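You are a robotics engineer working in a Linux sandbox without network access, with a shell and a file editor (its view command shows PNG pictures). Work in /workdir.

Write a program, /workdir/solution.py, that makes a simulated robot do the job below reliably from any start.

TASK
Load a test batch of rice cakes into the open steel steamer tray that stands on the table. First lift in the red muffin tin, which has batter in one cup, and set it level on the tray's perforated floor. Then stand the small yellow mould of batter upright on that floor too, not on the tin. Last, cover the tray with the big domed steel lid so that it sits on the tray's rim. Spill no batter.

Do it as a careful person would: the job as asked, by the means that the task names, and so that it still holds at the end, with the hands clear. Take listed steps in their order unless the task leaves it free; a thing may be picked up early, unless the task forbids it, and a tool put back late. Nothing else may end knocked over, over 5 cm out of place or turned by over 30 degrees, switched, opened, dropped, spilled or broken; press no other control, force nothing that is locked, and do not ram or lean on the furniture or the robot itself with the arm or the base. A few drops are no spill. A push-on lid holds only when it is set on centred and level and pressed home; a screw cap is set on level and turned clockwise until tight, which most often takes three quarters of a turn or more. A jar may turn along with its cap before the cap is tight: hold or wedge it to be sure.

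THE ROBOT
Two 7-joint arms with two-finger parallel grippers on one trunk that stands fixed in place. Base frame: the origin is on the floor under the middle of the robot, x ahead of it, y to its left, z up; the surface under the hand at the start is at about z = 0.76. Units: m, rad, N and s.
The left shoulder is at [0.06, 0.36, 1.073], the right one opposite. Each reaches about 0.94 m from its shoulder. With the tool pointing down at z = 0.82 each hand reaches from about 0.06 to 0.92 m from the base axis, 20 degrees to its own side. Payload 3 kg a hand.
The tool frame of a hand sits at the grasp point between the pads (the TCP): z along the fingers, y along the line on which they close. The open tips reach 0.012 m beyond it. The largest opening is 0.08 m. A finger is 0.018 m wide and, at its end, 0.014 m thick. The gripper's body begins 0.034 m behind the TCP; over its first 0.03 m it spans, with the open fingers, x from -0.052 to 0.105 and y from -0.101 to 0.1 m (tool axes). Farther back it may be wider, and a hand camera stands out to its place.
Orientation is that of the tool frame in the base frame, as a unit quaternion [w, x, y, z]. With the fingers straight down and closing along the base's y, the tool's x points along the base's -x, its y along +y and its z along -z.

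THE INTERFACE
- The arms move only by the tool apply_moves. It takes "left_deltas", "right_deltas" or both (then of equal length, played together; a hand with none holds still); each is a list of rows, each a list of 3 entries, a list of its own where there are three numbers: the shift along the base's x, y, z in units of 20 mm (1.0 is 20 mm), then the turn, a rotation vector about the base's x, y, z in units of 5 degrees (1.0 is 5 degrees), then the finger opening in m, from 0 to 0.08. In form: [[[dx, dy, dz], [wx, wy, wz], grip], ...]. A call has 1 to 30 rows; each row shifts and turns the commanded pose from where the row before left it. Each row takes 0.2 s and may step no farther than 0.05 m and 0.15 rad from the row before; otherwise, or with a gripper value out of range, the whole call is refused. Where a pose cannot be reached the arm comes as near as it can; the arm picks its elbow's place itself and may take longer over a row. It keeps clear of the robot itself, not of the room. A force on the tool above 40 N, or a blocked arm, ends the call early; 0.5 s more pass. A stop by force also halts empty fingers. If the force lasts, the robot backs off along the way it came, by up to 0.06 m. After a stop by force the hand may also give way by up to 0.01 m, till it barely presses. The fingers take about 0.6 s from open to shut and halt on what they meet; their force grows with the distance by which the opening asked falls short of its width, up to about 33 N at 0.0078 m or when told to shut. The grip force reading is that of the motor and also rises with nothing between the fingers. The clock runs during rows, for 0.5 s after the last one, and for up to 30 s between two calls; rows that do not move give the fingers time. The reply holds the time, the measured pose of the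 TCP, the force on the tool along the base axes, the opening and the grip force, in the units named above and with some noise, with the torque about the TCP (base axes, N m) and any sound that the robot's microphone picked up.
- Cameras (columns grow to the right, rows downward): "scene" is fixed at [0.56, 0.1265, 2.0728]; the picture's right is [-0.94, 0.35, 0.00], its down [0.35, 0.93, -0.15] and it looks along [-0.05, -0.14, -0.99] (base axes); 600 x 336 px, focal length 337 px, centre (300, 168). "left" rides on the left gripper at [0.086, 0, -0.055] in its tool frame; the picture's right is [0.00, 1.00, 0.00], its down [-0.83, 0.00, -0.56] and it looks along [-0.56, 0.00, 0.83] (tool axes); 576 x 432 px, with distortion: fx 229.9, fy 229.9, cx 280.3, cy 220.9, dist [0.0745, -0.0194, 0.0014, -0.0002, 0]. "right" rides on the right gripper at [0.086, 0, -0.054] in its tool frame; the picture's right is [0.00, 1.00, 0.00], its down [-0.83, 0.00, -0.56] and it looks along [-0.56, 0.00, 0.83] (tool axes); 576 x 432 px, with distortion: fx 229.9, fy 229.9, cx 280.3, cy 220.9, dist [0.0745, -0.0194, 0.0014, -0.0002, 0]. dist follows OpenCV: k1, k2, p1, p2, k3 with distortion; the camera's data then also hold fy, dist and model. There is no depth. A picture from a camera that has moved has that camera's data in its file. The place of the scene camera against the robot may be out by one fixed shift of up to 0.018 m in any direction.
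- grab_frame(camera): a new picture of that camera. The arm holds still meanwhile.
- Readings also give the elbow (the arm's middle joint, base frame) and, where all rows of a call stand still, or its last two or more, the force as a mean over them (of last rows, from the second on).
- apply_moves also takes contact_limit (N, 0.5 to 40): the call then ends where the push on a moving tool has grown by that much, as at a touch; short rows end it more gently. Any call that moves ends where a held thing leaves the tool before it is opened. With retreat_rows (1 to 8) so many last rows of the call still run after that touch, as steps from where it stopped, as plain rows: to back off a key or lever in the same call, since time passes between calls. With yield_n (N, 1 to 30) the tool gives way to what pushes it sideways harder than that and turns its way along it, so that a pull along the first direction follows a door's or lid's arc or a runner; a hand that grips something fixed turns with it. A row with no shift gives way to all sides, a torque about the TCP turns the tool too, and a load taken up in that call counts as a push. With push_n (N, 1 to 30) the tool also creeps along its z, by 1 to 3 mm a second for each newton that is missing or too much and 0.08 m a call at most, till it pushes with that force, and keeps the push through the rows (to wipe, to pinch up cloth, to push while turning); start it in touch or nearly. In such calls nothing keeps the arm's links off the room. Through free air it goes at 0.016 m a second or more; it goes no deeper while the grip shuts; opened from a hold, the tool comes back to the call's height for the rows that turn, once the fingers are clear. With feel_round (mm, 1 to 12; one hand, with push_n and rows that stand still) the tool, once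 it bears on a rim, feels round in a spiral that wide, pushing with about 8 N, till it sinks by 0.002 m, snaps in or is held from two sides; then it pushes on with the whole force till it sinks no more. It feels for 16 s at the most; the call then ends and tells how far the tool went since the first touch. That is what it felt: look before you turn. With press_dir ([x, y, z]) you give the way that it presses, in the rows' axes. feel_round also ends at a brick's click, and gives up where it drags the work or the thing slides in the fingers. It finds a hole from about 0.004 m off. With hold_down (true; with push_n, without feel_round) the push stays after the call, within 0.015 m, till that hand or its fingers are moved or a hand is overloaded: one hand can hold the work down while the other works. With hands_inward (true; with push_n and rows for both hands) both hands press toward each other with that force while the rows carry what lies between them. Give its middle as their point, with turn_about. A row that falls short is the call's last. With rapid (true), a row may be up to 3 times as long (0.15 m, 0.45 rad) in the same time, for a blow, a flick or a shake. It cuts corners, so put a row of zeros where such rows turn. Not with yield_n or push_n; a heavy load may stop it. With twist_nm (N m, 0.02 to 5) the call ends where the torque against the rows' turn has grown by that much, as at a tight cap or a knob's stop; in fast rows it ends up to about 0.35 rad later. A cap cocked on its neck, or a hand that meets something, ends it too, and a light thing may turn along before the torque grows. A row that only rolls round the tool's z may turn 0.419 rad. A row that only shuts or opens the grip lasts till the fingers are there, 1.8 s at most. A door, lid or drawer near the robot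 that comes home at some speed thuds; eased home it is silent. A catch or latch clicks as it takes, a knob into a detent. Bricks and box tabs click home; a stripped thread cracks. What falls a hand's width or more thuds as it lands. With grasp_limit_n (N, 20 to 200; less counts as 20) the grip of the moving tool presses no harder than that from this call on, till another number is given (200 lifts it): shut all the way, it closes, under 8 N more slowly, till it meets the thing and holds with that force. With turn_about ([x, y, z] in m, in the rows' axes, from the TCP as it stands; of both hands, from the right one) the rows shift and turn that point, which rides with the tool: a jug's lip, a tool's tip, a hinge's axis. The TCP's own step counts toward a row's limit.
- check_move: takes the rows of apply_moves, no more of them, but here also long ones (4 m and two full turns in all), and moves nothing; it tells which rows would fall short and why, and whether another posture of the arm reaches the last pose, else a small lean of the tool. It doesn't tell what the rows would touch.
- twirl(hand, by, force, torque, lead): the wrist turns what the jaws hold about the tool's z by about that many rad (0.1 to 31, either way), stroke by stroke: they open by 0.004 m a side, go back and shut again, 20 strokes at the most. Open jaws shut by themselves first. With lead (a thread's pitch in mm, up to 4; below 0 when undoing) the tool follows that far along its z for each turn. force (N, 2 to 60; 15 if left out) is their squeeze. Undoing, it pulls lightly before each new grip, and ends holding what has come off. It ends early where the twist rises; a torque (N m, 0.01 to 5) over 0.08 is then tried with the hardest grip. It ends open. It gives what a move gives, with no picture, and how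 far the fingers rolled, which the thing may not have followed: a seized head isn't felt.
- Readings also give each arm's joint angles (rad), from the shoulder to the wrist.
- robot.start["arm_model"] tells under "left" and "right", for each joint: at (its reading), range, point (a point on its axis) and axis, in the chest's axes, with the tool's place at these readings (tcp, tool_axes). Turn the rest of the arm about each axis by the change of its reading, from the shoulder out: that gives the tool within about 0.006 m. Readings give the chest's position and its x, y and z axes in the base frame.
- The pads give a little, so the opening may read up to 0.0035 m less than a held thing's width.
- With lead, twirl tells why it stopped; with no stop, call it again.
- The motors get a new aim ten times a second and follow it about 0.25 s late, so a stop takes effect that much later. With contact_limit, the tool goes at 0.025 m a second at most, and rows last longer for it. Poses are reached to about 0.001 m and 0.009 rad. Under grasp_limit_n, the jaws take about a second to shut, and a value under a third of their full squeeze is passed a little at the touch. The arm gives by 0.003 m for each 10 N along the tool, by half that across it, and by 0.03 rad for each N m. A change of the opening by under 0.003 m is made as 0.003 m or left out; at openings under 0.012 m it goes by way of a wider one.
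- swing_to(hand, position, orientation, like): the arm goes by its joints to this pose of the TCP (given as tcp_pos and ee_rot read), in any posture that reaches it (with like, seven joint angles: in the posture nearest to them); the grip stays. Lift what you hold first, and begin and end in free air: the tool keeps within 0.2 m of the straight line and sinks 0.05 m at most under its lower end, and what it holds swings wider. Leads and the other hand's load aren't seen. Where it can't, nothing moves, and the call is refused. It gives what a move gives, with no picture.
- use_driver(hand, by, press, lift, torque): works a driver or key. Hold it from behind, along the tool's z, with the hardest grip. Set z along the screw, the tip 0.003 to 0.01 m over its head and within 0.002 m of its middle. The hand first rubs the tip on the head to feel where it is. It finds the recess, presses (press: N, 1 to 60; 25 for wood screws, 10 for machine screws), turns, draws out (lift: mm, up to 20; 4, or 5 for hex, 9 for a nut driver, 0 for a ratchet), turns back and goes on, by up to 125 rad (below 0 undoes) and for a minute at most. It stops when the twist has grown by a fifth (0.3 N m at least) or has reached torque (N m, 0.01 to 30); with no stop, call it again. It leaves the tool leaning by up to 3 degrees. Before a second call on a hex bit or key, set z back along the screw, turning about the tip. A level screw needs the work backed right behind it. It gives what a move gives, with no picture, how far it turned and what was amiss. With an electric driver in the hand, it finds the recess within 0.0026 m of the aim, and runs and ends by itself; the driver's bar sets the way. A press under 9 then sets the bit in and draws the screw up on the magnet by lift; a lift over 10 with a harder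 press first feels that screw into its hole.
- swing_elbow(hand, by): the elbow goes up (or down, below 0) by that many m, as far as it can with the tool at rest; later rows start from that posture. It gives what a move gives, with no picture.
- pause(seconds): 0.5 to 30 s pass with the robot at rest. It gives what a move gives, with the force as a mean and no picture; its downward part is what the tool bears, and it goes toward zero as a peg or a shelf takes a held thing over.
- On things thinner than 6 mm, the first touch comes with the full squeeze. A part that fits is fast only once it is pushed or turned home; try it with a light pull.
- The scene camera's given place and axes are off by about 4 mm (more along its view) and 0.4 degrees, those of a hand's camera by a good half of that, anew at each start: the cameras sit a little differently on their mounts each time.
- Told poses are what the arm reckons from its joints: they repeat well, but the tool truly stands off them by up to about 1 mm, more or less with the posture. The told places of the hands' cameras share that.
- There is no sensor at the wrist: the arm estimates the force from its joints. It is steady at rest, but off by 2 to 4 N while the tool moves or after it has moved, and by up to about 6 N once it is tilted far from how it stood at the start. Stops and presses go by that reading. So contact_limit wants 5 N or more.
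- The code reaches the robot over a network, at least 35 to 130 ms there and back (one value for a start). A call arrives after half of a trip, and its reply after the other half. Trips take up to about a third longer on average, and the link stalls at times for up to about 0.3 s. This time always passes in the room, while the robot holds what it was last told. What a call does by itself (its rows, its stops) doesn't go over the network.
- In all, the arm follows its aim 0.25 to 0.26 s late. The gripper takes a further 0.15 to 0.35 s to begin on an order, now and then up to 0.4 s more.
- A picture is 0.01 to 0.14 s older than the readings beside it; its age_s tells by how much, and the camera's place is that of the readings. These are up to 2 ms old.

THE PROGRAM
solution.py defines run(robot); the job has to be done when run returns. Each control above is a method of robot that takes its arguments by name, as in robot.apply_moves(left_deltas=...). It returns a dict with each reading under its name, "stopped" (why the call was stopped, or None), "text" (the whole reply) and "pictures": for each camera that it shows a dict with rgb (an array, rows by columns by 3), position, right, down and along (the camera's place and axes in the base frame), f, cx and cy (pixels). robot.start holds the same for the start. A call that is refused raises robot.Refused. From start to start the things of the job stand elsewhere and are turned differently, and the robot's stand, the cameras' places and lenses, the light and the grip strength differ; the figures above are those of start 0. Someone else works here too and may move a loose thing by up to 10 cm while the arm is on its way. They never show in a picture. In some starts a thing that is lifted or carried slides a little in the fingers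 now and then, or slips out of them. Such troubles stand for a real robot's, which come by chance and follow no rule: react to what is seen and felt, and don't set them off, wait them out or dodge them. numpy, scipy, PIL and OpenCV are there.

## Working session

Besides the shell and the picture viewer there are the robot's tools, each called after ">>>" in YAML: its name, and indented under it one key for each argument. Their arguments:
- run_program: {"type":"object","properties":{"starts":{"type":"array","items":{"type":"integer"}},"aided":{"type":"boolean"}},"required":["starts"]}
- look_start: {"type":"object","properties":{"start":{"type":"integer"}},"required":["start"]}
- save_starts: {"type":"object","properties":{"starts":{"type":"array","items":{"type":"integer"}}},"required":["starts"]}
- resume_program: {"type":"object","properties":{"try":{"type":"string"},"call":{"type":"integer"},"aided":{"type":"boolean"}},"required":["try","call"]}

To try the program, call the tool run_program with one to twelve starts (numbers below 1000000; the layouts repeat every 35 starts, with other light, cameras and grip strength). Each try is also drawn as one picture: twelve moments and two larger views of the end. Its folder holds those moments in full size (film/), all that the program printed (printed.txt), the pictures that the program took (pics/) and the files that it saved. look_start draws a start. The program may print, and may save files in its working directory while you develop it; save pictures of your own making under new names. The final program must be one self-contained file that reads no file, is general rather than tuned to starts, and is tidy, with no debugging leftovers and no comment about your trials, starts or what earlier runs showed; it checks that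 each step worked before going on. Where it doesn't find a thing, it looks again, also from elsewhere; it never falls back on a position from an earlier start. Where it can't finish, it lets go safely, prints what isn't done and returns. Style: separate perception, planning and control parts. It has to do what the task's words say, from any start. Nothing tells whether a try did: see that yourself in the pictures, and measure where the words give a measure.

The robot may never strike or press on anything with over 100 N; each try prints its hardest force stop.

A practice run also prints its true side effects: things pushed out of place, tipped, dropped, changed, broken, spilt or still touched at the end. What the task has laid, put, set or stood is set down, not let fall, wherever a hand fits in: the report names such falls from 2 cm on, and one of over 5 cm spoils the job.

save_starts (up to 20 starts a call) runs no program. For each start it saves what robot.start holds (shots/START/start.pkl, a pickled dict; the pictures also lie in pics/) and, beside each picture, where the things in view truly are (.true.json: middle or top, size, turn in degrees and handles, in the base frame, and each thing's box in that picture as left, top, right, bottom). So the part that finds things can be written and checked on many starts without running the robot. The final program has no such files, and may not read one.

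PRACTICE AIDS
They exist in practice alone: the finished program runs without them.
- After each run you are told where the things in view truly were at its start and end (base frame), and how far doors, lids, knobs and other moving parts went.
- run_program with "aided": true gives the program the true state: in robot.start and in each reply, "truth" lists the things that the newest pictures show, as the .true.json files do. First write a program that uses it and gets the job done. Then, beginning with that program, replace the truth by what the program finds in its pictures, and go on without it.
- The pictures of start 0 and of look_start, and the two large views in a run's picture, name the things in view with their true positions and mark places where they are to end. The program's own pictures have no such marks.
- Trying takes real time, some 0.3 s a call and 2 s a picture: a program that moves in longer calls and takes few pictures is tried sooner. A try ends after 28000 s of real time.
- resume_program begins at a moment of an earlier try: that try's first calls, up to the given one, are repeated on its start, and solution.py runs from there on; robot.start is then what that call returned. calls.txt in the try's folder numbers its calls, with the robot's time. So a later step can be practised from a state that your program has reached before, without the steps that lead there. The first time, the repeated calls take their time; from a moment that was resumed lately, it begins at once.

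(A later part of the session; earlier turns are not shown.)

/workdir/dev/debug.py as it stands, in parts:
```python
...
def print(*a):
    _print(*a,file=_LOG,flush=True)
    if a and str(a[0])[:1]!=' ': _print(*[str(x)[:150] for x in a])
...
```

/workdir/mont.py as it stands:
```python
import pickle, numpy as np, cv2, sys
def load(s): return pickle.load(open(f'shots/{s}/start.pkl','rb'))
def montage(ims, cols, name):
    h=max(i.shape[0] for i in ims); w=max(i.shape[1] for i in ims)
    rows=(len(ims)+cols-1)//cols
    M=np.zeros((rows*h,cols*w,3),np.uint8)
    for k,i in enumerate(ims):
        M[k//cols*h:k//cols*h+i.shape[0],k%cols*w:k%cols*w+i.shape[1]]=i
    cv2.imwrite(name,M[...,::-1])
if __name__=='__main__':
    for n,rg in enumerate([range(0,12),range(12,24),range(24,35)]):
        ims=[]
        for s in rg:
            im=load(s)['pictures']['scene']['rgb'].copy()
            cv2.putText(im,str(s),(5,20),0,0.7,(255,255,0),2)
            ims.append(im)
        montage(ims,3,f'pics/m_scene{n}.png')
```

```bash
cd /workdir; cat src/0_head.py; wc -l src/*; cat src/6_job.py
```

```text
"""Load the steamer tray: muffin tin in, mould in, lid on.

The hand cameras find each thing by its shape and colour. One hand works while
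the other watches the tray. Every step ends with a look at its result; after a
setback the hands are emptied and the step starts again from a fresh look.

The file has five parts: geometry and the shapes of the things, perception,
planning, control of the arms, and the job that ties them together.
Lengths are in metres and angles in radians, all in the base frame.
"""
from contextlib import suppress
from dataclasses import dataclass
from typing import Callable

import cv2
import numpy as np
from scipy import ndimage, optimize, spatial
from scipy.spatial.transform import Rotation

# ----------------------------------------------------------------------------
# Geometry and the shapes of the things
# ----------------------------------------------------------------------------

UP = np.array([0.0, 0.0, 1.0])
TOOL_DOWN = np.diag([-1.0, 1.0, -1.0])
TABLE_Z = 0.76

# Steamer tray. Its frame lies in the middle of its underside, x toward a handle.
FLOOR_Z = TABLE_Z + 0.003
RIM_Z = TABLE_Z + 0.124
RIM_RADIUS = 0.226
FLOOR_RADIUS = 0.200
HOLE_PITCH = 0.0335
HOLE_RADIUS = 0.0075
HOLE_FIELD_RADIUS = 0.176
TRAY_HANDLE_REACH = 0.279
TRAY_HANDLE_HALF = 0.055
TRAY_HANDLE_Z = TABLE_Z + 0.170

# Muffin tin. Its frame lies in the middle of its underside, x along its length.
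TIN_HALF = np.array([0.134, 0.093])
TIN_CORNER = 0.048
TIN_HEIGHT = 0.028

# Mould. Its frame lies in the middle of its underside.
MOULD_RADIUS = 0.0285
MOULD_FOOT_RADIUS = 0.020
MOULD_HEIGHT = 0.029

# Lid. Its frame lies in the middle of the handle's bar, x along the bar.
LID_RADIUS = 0.226
LID_DEPTH = 0.218
SKIRT_HEIGHT = 0.014
BAR_RADIUS = 0.0062
BAR_HALF = 0.042
BAR_BEND = 0.014
LEG_LENGTH = 0.034
LID_ON_TABLE_Z = TABLE_Z + LID_DEPTH
LID_SEATED_Z = RIM_Z - SKIRT_HEIGHT + LID_DEPTH


def heading(angle):
    """The level unit vector at this angle from the base's x."""
    return np.stack([np.cos(angle), np.sin(angle), np.zeros_like(angle)], axis=-1)


def bearing(vector):
    return float(np.arctan2(vector[1], vector[0]))


def wrap(angle):
    return (angle + np.pi) % (2 * np.pi) - np.pi


def unit(vectors):
    return vectors / np.maximum(np.linalg.norm(vectors, axis=-1, keepdims=True), 1e-9)


def rotation(vector):
    return Rotation.from_rotvec(vector).as_matrix()


def at_height(point, z):
    return np.array([point[0], point[1], z])


def level_distance(a, b):
    return np.linalg.norm((np.asarray(a) - b)[..., :2], axis=-1)


@dataclass(frozen=True)
class Pose:
    p: np.ndarray
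    R: np.ndarray

    @staticmethod
    def level(point, yaw=0.0):
        return Pose(np.asarray(point, float), rotation(yaw * UP))

    @property
    def yaw(self):
        return bearing(self.R[:, 0])

    @property
    def tilt(self):
        return float(np.arccos(np.clip(self.R[2, 2], -1, 1)))

    @property
    def is_level(self):
        return self.tilt < np.radians(4)

    def apply(self, points):
        return np.asarray(points, float) @ self.R.T + self.p

    def __matmul__(self, other):
        return Pose(self.apply(other.p), self.R @ other.R)

    def inverse(self):
        return Pose(-self.R.T @ self.p, self.R.T)

    def shifted(self, shift):
        return Pose(self.p + shift, self.R)

    def at_height(self, z):
        return Pose(at_height(self.p, z), self.R)

    def drawn_back(self, distance):
        """Shifted against its own z."""
        return self.shifted(-distance * self.R[:, 2])

    def nudged(self, step):
        """Shifted by step[:3] and turned by step[3:], both in its own axes."""
        return self @ Pose(step[:3], rotation(step[3:]))

    def step_to(self, other):
        """The shift and the rotation vector, in base axes, that lead to other."""
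        return other.p - self.p, Rotation.from_matrix(other.R @ self.R.T).as_rotvec()


def in_tray(pose, tray):
    return level_distance(pose.p, tray.p) < RIM_RADIUS


def tray_handles(tray):
    """Points along both handles of the tray, from the wall out to the grips."""
    root = np.array([RIM_RADIUS, 0.6 * TRAY_HANDLE_HALF, RIM_Z - TABLE_Z - 0.02])
    corner = np.array([TRAY_HANDLE_REACH, TRAY_HANDLE_HALF, TRAY_HANDLE_Z - TABLE_Z])
    quarter = np.vstack([np.linspace(root, corner, 6), np.linspace(corner, corner * [1, 0, 1], 4)])
    return tray.apply(np.vstack([quarter * [sx, sy, 1] for sx in (1, -1) for sy in (1, -1)]))


  151 src/0_head.py
  121 src/1_view.py
  137 src/2_tray.py
  292 src/3_outline.py
  236 src/4_plan.py
  209 src/5_control.py
  251 src/6_job.py
 1397 total
# ----------------------------------------------------------------------------
# The job
# ----------------------------------------------------------------------------

ATTEMPTS = 8


class Job:
    """Each step makes one try, from however things stand, and tells whether its result is seen to be right."""

    def __init__(self, robot):
        self.arms = Arms(robot)
        self.tray = None
        self.rim_bias = {}
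        self.places = {}
        self.lid_aim = np.zeros(3)

    def steps(self):
        return [("finding the tray and the lid", self.survey),
                ("setting the tin on the tray's floor", lambda: self.load(TIN)),
                ("standing the mould on the tray's floor", lambda: self.load(MOULD)),
                ("covering the tray with the lid", self.cover)]

    def attempt(self, name, step):
        for _ in range(ATTEMPTS):
            try:
                if step():
                    return True
            except Setback as setback:
                print(f"While {name}: {setback}.")
                self.recover()
        return False

    def recover(self):
        for arm in self.arms:
            arm.get_free()
        if self.tray is not None:
            for arm in self.arms:
                with suppress(Setback):
                    arm.unwind(watch_pose(arm.side, self.tray))

    def stand_aside(self, arm):
        arm.move(watch_pose(arm.side, self.tray), within=ROUGHLY)

    # --- Looking ---

    def search(self, name, find, first_side):
        """Looks over the table from one place after another till find gives something."""
        arms = (self.arms[first_side], self.arms.other(first_side))
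        for poses in zip(*(survey_poses(arm.side, self.tray) for arm in arms)):
            for arm, pose in zip(arms, poses):
                found = find(arm.view_from(pose))
                if found is not None:
                    return found
        raise Setback(f"the {name} is nowhere to be seen")

    def survey(self):
        """Measures the tray, and with its lattice of holes the hand cameras' errors; finds the lid."""
        self.tray = self.search("tray", find_tray, "right").pose
        sightings = []
        for arm in (self.arms["right"], self.arms["left"]):
            sightings += filter(None, [find_tray(arm.view_from(pose))
                                       for pose in calibration_poses(arm.side, self.tray)])
            self.stand_aside(arm)
        middle = np.median([sighting.pose.p for sighting in sightings] + [self.tray.p], axis=0)
        sightings = [sighting for sighting in sightings if level_distance(sighting.pose.p, middle) < 0.012]
        if len(sightings) < 3:
            raise Setback("the views of the tray do not agree")
        tray, mount_errors = calibrate(sightings)
        self.tray = turn_to_handles(tray, [sighting.view for sighting in sightings], np.radians([0, 60, 120]))
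        for arm in self.arms:
            arm.mount_error = mount_errors[arm.side]
            rim = find_rim(arm.look(), self.tray.p)
            if rim is None or level_distance(rim, self.tray.p) > 0.014:
                raise Setback("the tray's rim is not where its floor is")
            self.rim_bias[arm.side] = rim - self.tray.p
        self.places["lid"] = self.search("lid", lambda view: spot_lid(view, self.tray), "left")
        return True

    def follow_tray(self, watcher):
        """Follows the tray, and what stands in it, if it has been moved; tells whether it has."""
        moved = False
        for _ in range(2):
            view = watcher.view_from(watch_pose(watcher.side, self.tray))
            rim = find_rim(view, self.tray.p)
            if rim is None or level_distance(rim - self.rim_bias[watcher.side], self.tray.p) < 0.004:
                break
            shifted = Pose(rim - self.rim_bias[watcher.side], self.tray.R)
            tray = turn_to_handles(shifted, [view], np.radians(np.arange(-44, 45, 2)))
            self.places.update({name: tray @ self.tray.inverse() @ pose
                                for name, pose in self.places.items() if in_tray(pose, self.tray)})
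            self.tray, moved = tray, True
        return moved

    # --- The tin and the mould ---

    def load(self, dish):
        self.places[dish.name] = self.search(dish.name, lambda view: dish.find(view, self.tray), "right")
        if not self.is_placed(dish):
            transfer = self.choose_transfer(dish)
            arm = self.arms[transfer.side]
            self.set_down(dish, arm, self.pick_up(dish, arm, transfer))
        return self.is_placed(dish)

    def is_placed(self, dish):
        return dish.is_placed(self.places[dish.name], self.tray, self.places)

    def see(self, dish, arm):
        """Updates the dish's place from the arm's camera; gives how far that has shifted it."""
        before = self.places[dish.name]
        pose = dish.find(arm.look(), self.tray, before)
        if pose is None:
            raise Setback(f"the {dish.name} is not where it was expected")
        self.places[dish.name] = pose
        return level_distance(pose.p, before.p)

    def transfers(self, dish, side):
        return [transfer for transfer in plan_transfers(dish, self.places[dish.name], self.tray, self.places)
                if side in (None, transfer.side)]

    def choose_transfer(self, dish):
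        for side in dict.fromkeys(transfer.side for transfer in self.transfers(dish, None)):
            self.follow_tray(self.arms.other(side))
            for transfer in self.transfers(dish, side)[:3]:
                if self.arms[side].can_follow(transfer.waypoints()):
                    return transfer
        raise Setback(f"the {dish.name} or its place in the tray is out of reach")

    def replan(self, dish, transfer):
        """The same way of moving the dish, brought up to what has been seen since."""
        return min(self.transfers(dish, transfer.side), default=transfer,
                   key=lambda option: abs(tool_yaw(option.grasp) - tool_yaw(transfer.grasp)))

    def look_again(self, dish, arm, transfer, pose, slack):
        arm.move(pose, within=0.03)
        if self.see(dish, arm) > slack:
            raise Setback(f"the {dish.name} has been moved")
        return self.replan(dish, transfer)

    def pick_up(self, dish, arm, transfer):
        """Closes in on the dish, looking on the way in case it has been moved, and lifts it."""
        arm.opening = dish.opening
        transfer = self.look_again(dish, arm, transfer, transfer.far_look, 0.03)
        transfer = self.look_again(dish, arm, transfer, transfer.near_look, 0.012)
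        arm.take(transfer.grasp, dish.held_widths)
        arm.carry(transfer.lifted)
        return transfer

    def set_down(self, dish, arm, transfer):
        """Carries the dish to its goal, wherever the tray is by then, and looks at how it stands."""
        watcher = self.arms.other(arm.side)
        arm.carry(transfer.arrival)
        if self.follow_tray(watcher):
            transfer = self.replan(dish, transfer)
            arm.carry(transfer.arrival)
        arm.carry(transfer.release.shifted(0.03 * UP))
        if arm.lower_to_rest(transfer.release) > 0.025:
            raise Setback(f"the {dish.name} came to rest too high")
        self.places[dish.name] = transfer.goal
        arm.let_go()
        self.see(dish, arm)

    # --- The lid ---

    def cover(self):
        arm, watcher = self.arms["left"], self.arms["right"]
        arm.opening = 0.06
        if "lid" not in self.places:
            self.places["lid"] = self.look_for_lid()
        if not in_tray(self.places["lid"], self.tray):
            self.follow_tray(watcher)
        lid = self.see_lid()
        if lid_is_seated(lid, self.tray):
            return True
        self.take_lid(arm, lid)
        if in_tray(lid, self.tray):
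            self.lid_aim += lid_correction(lid)
        else:
            self.bring_lid(arm, watcher, lid)
        self.seat_lid(arm, watcher)
        return lid_is_seated(self.see_lid(), self.tray)

    def look_for_lid(self):
        """A lid that is not seen on the table is looked for, from close by, on the tray."""
        try:
            return self.search("lid", lambda view: spot_lid(view, self.tray), "left")
        except Setback:
            return Pose.level(at_height(self.tray.p, LID_SEATED_Z), toward_tray("left", self.tray))

    def see_lid(self):
        """Measures the lid from both sides of its handle."""
        arm, guess = self.arms["left"], self.places.pop("lid")
        views = [arm.view_from(pose) for pose in handle_view_poses(lid_grasp(guess, self.tray))]
        if in_tray(guess, self.tray):
            views.append(self.arms["right"].view_from(broadside_pose(self.tray)))
            lid = measure_lid(views, guess, ANY_WAY, 0.03)
        else:
            lid = measure_lid(views, guess, ON_A_SURFACE, 0.12)
        if lid is None:
            raise Setback("the lid's handle is not where it was expected")
        self.places["lid"] = lid
        return lid

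    def take_lid(self, arm, lid):
        grasp = lid_grasp(lid, self.tray)
        arm.move(grasp.drawn_back(0.08), NEAR)
        fit = fit_outline(LID_SHAPE, lid, [arm.look()], ON_A_SURFACE)
        if fit.support < 0.6 or level_distance(fit.pose.p, lid.p) > 0.008:
            raise Setback("the lid has been moved")
        arm.take(grasp, (0.008, 0.018))
        del self.places["lid"]

    def bring_lid(self, arm, watcher, lid):
        """From the table, out from under the tray's handles, to over the tray."""
        arm.carry(arm.pose.shifted(0.04 * UP), GENTLE)
        arm.carry(arm.pose.shifted(lid_escape(lid, self.tray) + 0.015 * UP))
        arm.carry(arm.pose.at_height(LID_CARRY_Z))
        self.follow_tray(watcher)
        arm.carry(lid_arrival(self.tray))
        if self.follow_tray(watcher):
            arm.carry(lid_arrival(self.tray))

    def seat_lid(self, arm, watcher):
        """Levels and centres the hanging lid over the rim, lowers it till it rests, and lets go."""
        arm.carry(arm.pose.at_height(LID_HOVER_Z))
        watcher.move(broadside_pose(self.tray), within=ROUGHLY)
        for _ in range(3):
            pinched = arm.pose @ tool_pose(np.zeros(3), 0.0, LID_LEAN).inverse()
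            lid = measure_held_lid(pinched, arm.look(hidden=()), watcher.look(watcher.solids() + arm.solids()[:2]))
            goal = Pose.level(at_height(self.tray.p + self.lid_aim, lid.p[2]), lid.yaw)
            arm.move(goal @ lid.inverse() @ arm.pose, FEEL)
            if level_distance([lid.p, skirt_middle(lid)], goal.p).max() < 0.003:
                break
        self.places["lid"] = goal.at_height(LID_SEATED_Z)
        arm.lower_to_rest(arm.pose.shifted((LID_SEATED_Z - goal.p[2]) * UP))
        arm.let_go()


def run(robot):
    job = Job(robot)
    undone = job.steps()
    while undone and job.attempt(*undone[0]):
        undone.pop(0)
    if job.tray is not None:
        for arm in job.arms:
            with suppress(Setback):
                job.stand_aside(arm)
    if undone:
        print("Not done: " + "; ".join(name for name, _ in undone) + ".")
    else:
        print("Done: the tin and the mould stand in the tray, and the lid sits on its rim.")
```

```bash
cd /workdir; cat > dev/m21.py <<'E'
import sys,glob,json,cv2,numpy as np
sys.path.insert(0,'/workdir')
from mont import montage
run=sys.argv[1]
ims=[]
for d in sorted(glob.glob(f'runs/{run}_start*')):
    js=sorted(glob.glob(d+'/pics/*.json'))
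    L=[(j.split('/')[-1][:-5],json.load(open(j))) for j in js]
    print(d,[(n,round(m['position'][2],2)) for n,m in L if 'scene' not in n and int(n[:3])>55])
E
python dev/m21.py 021
```

```text
runs/021_start1050 [('056_right', 1.06), ('059_right', 0.89), ('068_left', 1.25), ('075_right', 1.06), ('078_right', 1.25), ('080_right', 1.25), ('083_left', 1.03), ('085_left', 1.03), ('088_left', 1.01), ('097_right', 1.25), ('099_right', 1.25), ('104_right', 1.25), ('106_right', 1.25), ('111_left', 1.1), ('112_right', 1.16), ('119_left', 1.14), ('121_left', 1.13), ('123_right', 1.16)]
runs/021_start1097 [('058_right', 0.89), ('067_left', 1.25), ('074_right', 1.06), ('077_right', 1.25), ('079_left', 1.03), ('081_left', 1.02), ('084_left', 1.01), ('093_right', 1.25), ('098_right', 1.25), ('101_left', 1.1), ('102_right', 1.16), ('104_left', 1.1), ('105_right', 1.16), ('113_left', 1.14), ('115_left', 1.14), ('117_right', 1.16)]
runs/021_start1133 [('056_right', 1.06), ('059_right', 0.89), ('068_left', 1.25), ('075_right', 1.06), ('078_right', 1.25), ('080_left', 1.03), ('082_left', 1.03), ('085_left', 1.01), ('094_right', 1.25), ('099_right', 1.25), ('102_left', 1.1), ('103_right', 1.16), ('110_left', 1.14), ('112_left', 1.14), ('114_right', 1.16)]
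runs/021_start1170 [('056_right', 1.06), ('059_right', 0.89), ('068_left', 1.25), ('075_right', 1.06), ('078_right', 1.25), ('080_left', 1.03), ('082_left', 1.03), ('085_left', 1.01), ('094_right', 1.25), ('099_right', 1.25), ('102_left', 1.1), ('103_right', 1.17), ('106_left', 1.1), ('107_right', 1.17), ('114_left', 1.14), ('116_left', 1.14), ('118_right', 1.16)]
runs/021_start1206 [('056_right', 1.06), ('059_right', 0.89), ('068_left', 1.25), ('075_right', 1.06), ('078_right', 1.25), ('080_right', 1.25), ('082_left', 1.03), ('084_left', 1.02), ('087_left', 1.01), ('096_right', 1.25), ('098_right', 1.25), ('103_right', 1.25), ('105_right', 1.25), ('110_left', 1.1), ('111_right', 1.16), ('113_left', 1.1), ('114_right', 1.16), ('122_left', 1.14), ('124_left', 1.14), ('126_right', 1.16), ('129_left', 1.14), ('131_left', 1.14), ('133_right', 1.16), ('135_left', 1.13), ('142_left', 1.1), ('143_right', 1.16), ('145_left', 1.1), ('146_right', 1.16), ('154_left', 1.14), ('156_left', 1.14), ('158_right', 1.16), ('161_left', 1.14), ('163_left', 1.14), ('165_right', 1.16), ('167_left', 1.13), ('174_left', 1.1), ('175_right', 1.16), ('177_left', 1.1), ('178_right', 1.16), ('180_left', 1.1), ('181_right', 1.16), ('188_left', 1.14), ('190_left', 1.14), ('192_right', 1.16)]
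runs/021_start1243 [('056_right', 1.06), ('059_right', 0.89), ('068_left', 1.25), ('075_right', 1.06), ('078_right', 1.25), ('080_left', 1.03), ('082_left', 1.02), ('085_left', 1.01), ('094_right', 1.25), ('099_right', 1.25), ('102_left', 1.1), ('103_right', 1.16), ('110_left', 1.14), ('112_left', 1.14), ('114_right', 1.16)]
runs/021_start1280 [('058_right', 0.89), ('067_left', 1.25), ('074_right', 1.06), ('077_right', 1.25), ('079_left', 1.03), ('081_left', 1.03), ('084_left', 1.01), ('093_right', 1.25), ('098_right', 1.25), ('101_left', 1.1), ('102_right', 1.16), ('110_left', 1.14), ('112_left', 1.14), ('114_right', 1.16)]
runs/021_start1316 [('057_right', 1.06), ('059_right', 0.89), ('069_left', 1.25), ('076_right', 1.06), ('079_right', 1.25), ('081_left', 1.03), ('083_left', 1.03), ('086_left', 1.01), ('095_right', 1.25), ('100_right', 1.25), ('103_left', 1.1), ('104_right', 1.17), ('106_left', 1.1), ('107_right', 1.17), ('114_left', 1.14), ('117_left', 1.14), ('119_right', 1.16)]
runs/021_start1351 [('056_right', 1.06), ('059_right', 0.89), ('068_left', 1.25), ('075_right', 1.07), ('078_right', 1.25), ('080_left', 1.03), ('082_left', 1.03), ('085_left', 1.01), ('094_right', 1.25), ('099_right', 1.25), ('102_left', 1.1), ('103_right', 1.16), ('106_left', 1.1), ('107_right', 1.16), ('109_left', 1.1), ('110_right', 1.16), ('117_left', 1.14), ('119_left', 1.14), ('121_right', 1.16)]
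runs/021_start1390 [('058_right', 0.89), ('067_left', 1.25), ('074_right', 1.06), ('077_right', 1.25), ('080_left', 1.03), ('082_left', 1.02), ('085_left', 1.01), ('094_right', 1.25), ('099_right', 1.25), ('102_left', 1.1), ('103_right', 1.17), ('105_left', 1.1), ('106_right', 1.17), ('114_left', 1.14), ('116_left', 1.14), ('118_right', 1.17)]
```

```bash
cd /workdir; cat src/1_view.py src/2_tray.py
```

```text
# ----------------------------------------------------------------------------
# Perception
# ----------------------------------------------------------------------------

class View:
    """One picture with its camera's geometry.

    mount_error is the estimated error of the camera's told pose; hidden lists
    the corners of solids, such as the fingers, that stand in the picture.
    """

    def __init__(self, name, picture, mount_error=np.zeros(6), hidden=()):
        self.name = name
        self.rgb = np.asarray(picture["rgb"], np.float32)
        axes = np.column_stack([picture["right"], picture["down"], picture["along"]])
        self.told = Pose(np.array(picture["position"], float), Rotation.from_matrix(axes).as_matrix())
        self.pose = self.told.nudged(mount_error)
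        self.focal = np.array([picture["f"], picture.get("fy", picture["f"])], float)
        self.centre = np.array([picture["cx"], picture["cy"]], float)
        self.distortion = np.array(picture.get("dist", np.zeros(5)), float)
        self.clear = np.ones(self.rgb.shape[:2], np.float32)
        for corners in hidden:
            hull = cv2.convexHull(np.int32(self.project(corners, self.told)))
            cv2.fillConvexPoly(self.clear, hull, 0.0)

    def project(self, points, pose=None):
        """Pixels of points; those far outside the field of view land off the picture."""
        pose = pose or self.pose
        local = (np.asarray(points) - pose.p) @ pose.R
        depth = np.maximum(local[..., 2], 1e-6)
        x, y = local[..., 0] / depth, local[..., 1] / depth
        k1, k2, p1, p2, k3 = self.distortion
        r2 = np.minimum(x * x + y * y, 3.0)
        gain = 1 + r2 * (k1 + r2 * (k2 + r2 * k3))
        u = x * gain + 2 * p1 * x * y + p2 * (r2 + 2 * x * x)
        v = y * gain + 2 * p2 * x * y + p1 * (r2 + 2 * y * y)
        return np.clip(np.stack([u, v], axis=-1) * self.focal + self.centre, -5e3, 5e3)

    @staticmethod
    def sample(image, pixels):
        """The image's values at pixels; 0 off the picture."""
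        return ndimage.map_coordinates(image, [pixels[..., 1], pixels[..., 0]], order=1)

    def sees(self, points):
        return self.sample(self.clear, self.project(points)) > 0.99

    def from_above(self, image, grid):
        """The image as it falls on a level grid, and where the grid is in view."""
        pixels = self.project(grid.points).astype(np.float32)
        seen = cv2.remap(self.clear, pixels, None, cv2.INTER_LINEAR) > 0.99
        return cv2.remap(image, pixels, None, cv2.INTER_LINEAR, borderMode=cv2.BORDER_REPLICATE), seen

    def brightness(self):
        return np.log(self.rgb.mean(axis=2) + 12.0)

    def edges(self):
        """From 0 on even ground to 1 on a clear edge."""
        return np.clip(ndimage.gaussian_gradient_magnitude(self.brightness(), 0.8) / 0.08, 0, 1)

    def redness(self):
        red, green, blue = np.moveaxis(np.log(self.rgb + 15.0), 2, 0)
        return red - np.maximum(green, blue)

    def yellowness(self):
        red, green, blue = np.moveaxis(np.log(self.rgb + 15.0), 2, 0)
        return np.minimum(red, green) - blue


class Grid:
    """A level raster: over the whole work space, or round a point."""

    def __init__(self, z, cell, around=None, reach=0.0):
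        low, high = ((0.1, -0.85), (1.2, 0.85)) if around is None else (around[:2] - reach, around[:2] + reach)
        x, y = np.meshgrid(np.arange(low[0], high[0], cell), np.arange(low[1], high[1], cell), indexing="ij")
        self.cell = cell
        self.points = np.stack([x, y, np.full_like(x, z)], axis=-1)

    def offsets(self, reach):
        """The level offsets of a square kernel's cells from its middle."""
        count = int(np.ceil(reach / self.cell))
        return np.moveaxis(np.mgrid[-count:count + 1, -count:count + 1], 0, -1) * self.cell

    def ring_mean(self, image, inner, outer):
        radius = np.linalg.norm(self.offsets(outer), axis=-1)
        kernel = np.float32((radius >= inner) & (radius <= outer))
        return cv2.filter2D(image, -1, kernel / kernel.sum())

    def beside(self, image, offset):
        """For each cell, the image's value at this offset from it."""
        shift = np.float32([[1, 0, -offset[1] / self.cell], [0, 1, -offset[0] / self.cell]])
        return cv2.warpAffine(image, shift, image.shape[::-1])

    def peaks(self, score, floor, apart):
        """The cells of the local maxima above floor, the highest first."""
        size = 2 * int(apart / self.cell) + 1
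        cells = np.argwhere((score > floor) & (score == ndimage.maximum_filter(score, size)))
        return cells[np.argsort(-score[tuple(cells.T)])]

    def refine(self, score, peaks):
        """The points, between the cells, at which these peaks have their tops."""
        i, j = peaks.T
        offsets = [peak_offset(score[i - di, j - dj], score[i, j], score[i + di, j + dj])
                   for di, dj in ((1, 0), (0, 1))]
        return self.points[i, j] + self.cell * np.column_stack([*offsets, np.zeros(len(i))])


def peak_offset(before, peak, after):
    """Where a parabola through three samples has its top, relative to the middle one."""
    return np.clip(0.5 * (after - before) / np.maximum(2 * peak - before - after, 1e-9), -0.5, 0.5)


def gripper_solids(tool, opening):
    """The corners of the two fingers and of the gripper's body, as its own camera meets them."""
    inner = opening / 2 - 0.002
    fingers = [[(x, side * y, z) for x in (-0.011, 0.011)
                for y, z in ((inner, 0.014), (inner + 0.016, 0.014), (inner, -0.04), (inner + 0.034, -0.04))]
               for side in (1, -1)]
    body = [(x, y, z) for x in (0.0, 0.03) for y in (-0.1, 0.1) for z in (-0.032, -0.06)]
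    return [tool.apply(corners) for corners in fingers + [body]]


# --- The tray: its floor is a hexagonal lattice of holes ---

def hole_lattice():
    i, j = np.mgrid[-7:8, -7:8].reshape(2, -1)
    points = HOLE_PITCH * (np.outer(i, heading(0.0)) + np.outer(j, heading(np.pi / 3)))
    return points[np.linalg.norm(points, axis=1) < HOLE_FIELD_RADIUS]


HOLES = hole_lattice()


def find_spots(view):
    """The middles of all round spots of a hole's size on the plane of the tray's floor."""
    grid = Grid(TABLE_Z, 0.0015)
    image, seen = view.from_above(np.log(view.rgb + 12.0), grid)
    zones = ((0.0, 0.8 * HOLE_RADIUS), (1.3 * HOLE_RADIUS, 1.8 * HOLE_RADIUS))
    means = [grid.ring_mean(image, *zone) for zone in zones]
    spread = sum(grid.ring_mean(image ** 2, *zone) - mean ** 2 for zone, mean in zip(zones, means))
    contrast = np.linalg.norm(means[0] - means[1], axis=2)
    evenness = contrast / np.sqrt(np.maximum(spread.sum(axis=2), 0) + 0.002)
    usable = ndimage.binary_erosion(seen, iterations=9)
    return grid.refine(contrast, grid.peaks(np.where(usable & (evenness > 1.2), contrast, 0), 0.05, HOLE_RADIUS))


def match_holes(lattice, spots, within):
    """Pairs the spots with the lattice's places; gives the holes, in the tray's frame, and the spots."""
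    distance, index = spatial.cKDTree(lattice).query(spots)
    return HOLES[index[distance < within]], spots[distance < within]


def align_level(local, measured):
    """The level pose that carries the local points best onto the measured ones."""
    a, b = local - local.mean(axis=0), measured - measured.mean(axis=0)
    turn = rotation(np.arctan2(np.cross(a, b)[:, 2].sum(), (a * b).sum()) * UP)
    return Pose(measured.mean(axis=0) - turn @ local.mean(axis=0), turn)


def rim_support(view, edges, centre):
    """The share of the tray's rim, were it round this centre, that lies on an edge."""
    outward = heading(np.linspace(0, 2 * np.pi, 90, endpoint=False))
    rim = at_height(centre, RIM_Z) + (RIM_RADIUS - 0.003) * outward
    return np.mean(view.sample(edges, view.project(rim)) * view.sees(rim))


def find_tray(view):
    """The tray's pose (its yaw only up to 60 degrees), and the holes with their pixels."""
    spots = find_spots(view)
    apart = spots[:, None] - spots[None]
    links = np.abs(np.linalg.norm(apart, axis=2) - HOLE_PITCH) < 0.003
    regular = links.sum(axis=1) >= 2
    if regular.sum() < 12:
        return None
    crowd = (np.linalg.norm(apart, axis=2) < 3 * HOLE_PITCH) @ links.sum(axis=1)
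    seed = np.argmax(crowd * links.sum(axis=1))
    near = links & (np.linalg.norm(apart[seed], axis=1) < HOLE_FIELD_RADIUS)
    yaw = np.angle(np.exp(6j * np.arctan2(apart[near][:, 1], apart[near][:, 0])).sum()) / 6
    lattice = Pose.level(spots[seed], yaw).apply(HOLES)
    for _ in range(3):
        holes, matched = match_holes(lattice, spots, 0.004)
        if len(holes) < 8:
            return None
        lattice = (HOLES + UP) @ np.linalg.lstsq(holes + UP, matched, rcond=None)[0]

    # Any hole could be the middle one: the field's extent and the rim decide.
    edges = ndimage.maximum_filter(view.edges(), 3)
    lattice -= lattice.mean(axis=0)
    centre = max(lattice + spots[seed], key=lambda centre: len(match_holes(lattice + centre, spots, 0.004)[0])
                 + 20 * rim_support(view, edges, centre))
    holes, matched = match_holes(lattice + centre, spots, 0.004)
    if len(holes) < 15:
        return None
    return TraySighting(align_level(holes, matched), view, holes, view.project(matched))


@dataclass(frozen=True)
class TraySighting:
    pose: Pose
    view: View
    holes: np.ndarray
    pixels: np.ndarray

    def holes_in(self, tray):
        """The seen holes in the frame of a slightly different estimate of the tray."""
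        return HOLES[spatial.cKDTree(tray.apply(HOLES)).query(self.pose.apply(self.holes))[1]]


def calibrate(sightings):
    """Fits the tray's pose and each hand camera's mount error to several sightings."""
    guess = sightings[-1].pose
    holes = [sighting.holes_in(guess) for sighting in sightings]
    mount_sigma = np.array([0.0015, 0.0015, 0.0035, 0.0025, 0.0025, 0.0025])
    reading_sigma = np.repeat([0.0004, 0.0006], 3)

    def unpack(x):
        tray = guess.nudged(np.array([x[0], x[1], 0, 0, 0, x[2]]) * 0.01)
        errors = x[3:].reshape(-1, 6)
        return tray, {"left": errors[0] * mount_sigma, "right": errors[1] * mount_sigma}, errors[2:] * reading_sigma

    def residuals(x):
        tray, mounts, readings = unpack(x)
        parts = [x[3:]]
        for sighting, local, reading in zip(sightings, holes, readings):
            camera = sighting.view.told.nudged(mounts[sighting.view.name] + reading)
            miss = (sighting.view.project(tray.apply(local), camera) - sighting.pixels).ravel() / 0.3
            parts.append(miss / (1 + miss ** 2 / 4) ** 0.25)
        return np.concatenate(parts)

    return unpack(optimize.least_squares(residuals, np.zeros(15 + 6 * len(sightings))).x)[:2]


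def find_rim(view, near):
    """The middle of the tray's rim, if that is in view within 0.13 m of near; it shows however full the tray is."""
    grid = Grid(RIM_Z, 0.002, near, RIM_RADIUS + 0.14)
    edges, seen = view.from_above(view.edges(), grid)
    inner, rim, outer = (grid.ring_mean(edges * seen, RIM_RADIUS + offset - 0.004, RIM_RADIUS + offset + 0.004)
                         for offset in (-0.013, -0.003, 0.007))
    score = cv2.GaussianBlur(rim - (inner + outer) / 2, (0, 0), 0.7)
    cells = grid.peaks(score * (level_distance(grid.points, near) < 0.13), 0.13, 0.02)
    return at_height(grid.refine(score, cells)[0], TABLE_Z) if len(cells) else None


def turn_to_handles(tray, views, turns):
    """The tray's pose after the one of these turns that points its x at a black handle."""
    grip = np.linspace([TRAY_HANDLE_REACH, -0.035, 0], [TRAY_HANDLE_REACH, 0.035, 0], 9)
    grips = np.vstack([grip, -grip]) + (TRAY_HANDLE_Z - TABLE_Z) * UP
    brightness = [view.brightness() for view in views]
    return max((Pose.level(tray.p, tray.yaw + turn) for turn in turns), key=lambda option: sum(
        dark_bar_score(view, image, option.apply(grips), option.R[:, 1]) for view, image in zip(views, brightness)))


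def dark_bar_score(view, brightness, axis, along):
    """How much darker than both its sides a bar through these points is, on average."""
    aside = 2.0 * BAR_RADIUS * unit(np.cross(along, axis - view.pose.p))
    middle, one, other = (view.sample(brightness, view.project(axis + k * aside)) for k in (0, 1, -1))
    return np.mean(np.clip(np.minimum(one, other) - middle, -0.2, 0.5) * view.sees(axis), axis=-1)
```

```bash
cd /workdir; cat > dev/m21.py <<'E'
import sys,glob,json,cv2,numpy as np
sys.path.insert(0,'/workdir')
from mont import montage
run=sys.argv[1]
ims=[]
for d in sorted(glob.glob(f'runs/{run}_start*')):
    js=sorted(glob.glob(d+'/pics/*.json'))
    L=[(j.split('/')[-1][:-5],json.load(open(j))) for j in js]
    # last right-hand picture from about z=1.06 before the first lid view
    lidn=[int(n[:3]) for n,m in L if 'left' in n and int(n[:3])>60 and 1.0<m['position'][2]<1.04]
    c=[n for n,m in L if 'right' in n and 1.04<m['position'][2]<1.09 and int(n[:3])<lidn[0]]
    im=cv2.imread(f'{d}/pics/{c[-1]}.png')[...,::-1].copy()
    im=im[0:360,50:530].copy()
    cv2.putText(im,d.split('start')[1]+' '+c[-1],(5,20),0,0.7,(255,255,0),2)
    ims.append(im)
montage(ims,4,f'pics/m_{run}.png')
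E
python dev/m21.py 021
```

```text
(no output)
```

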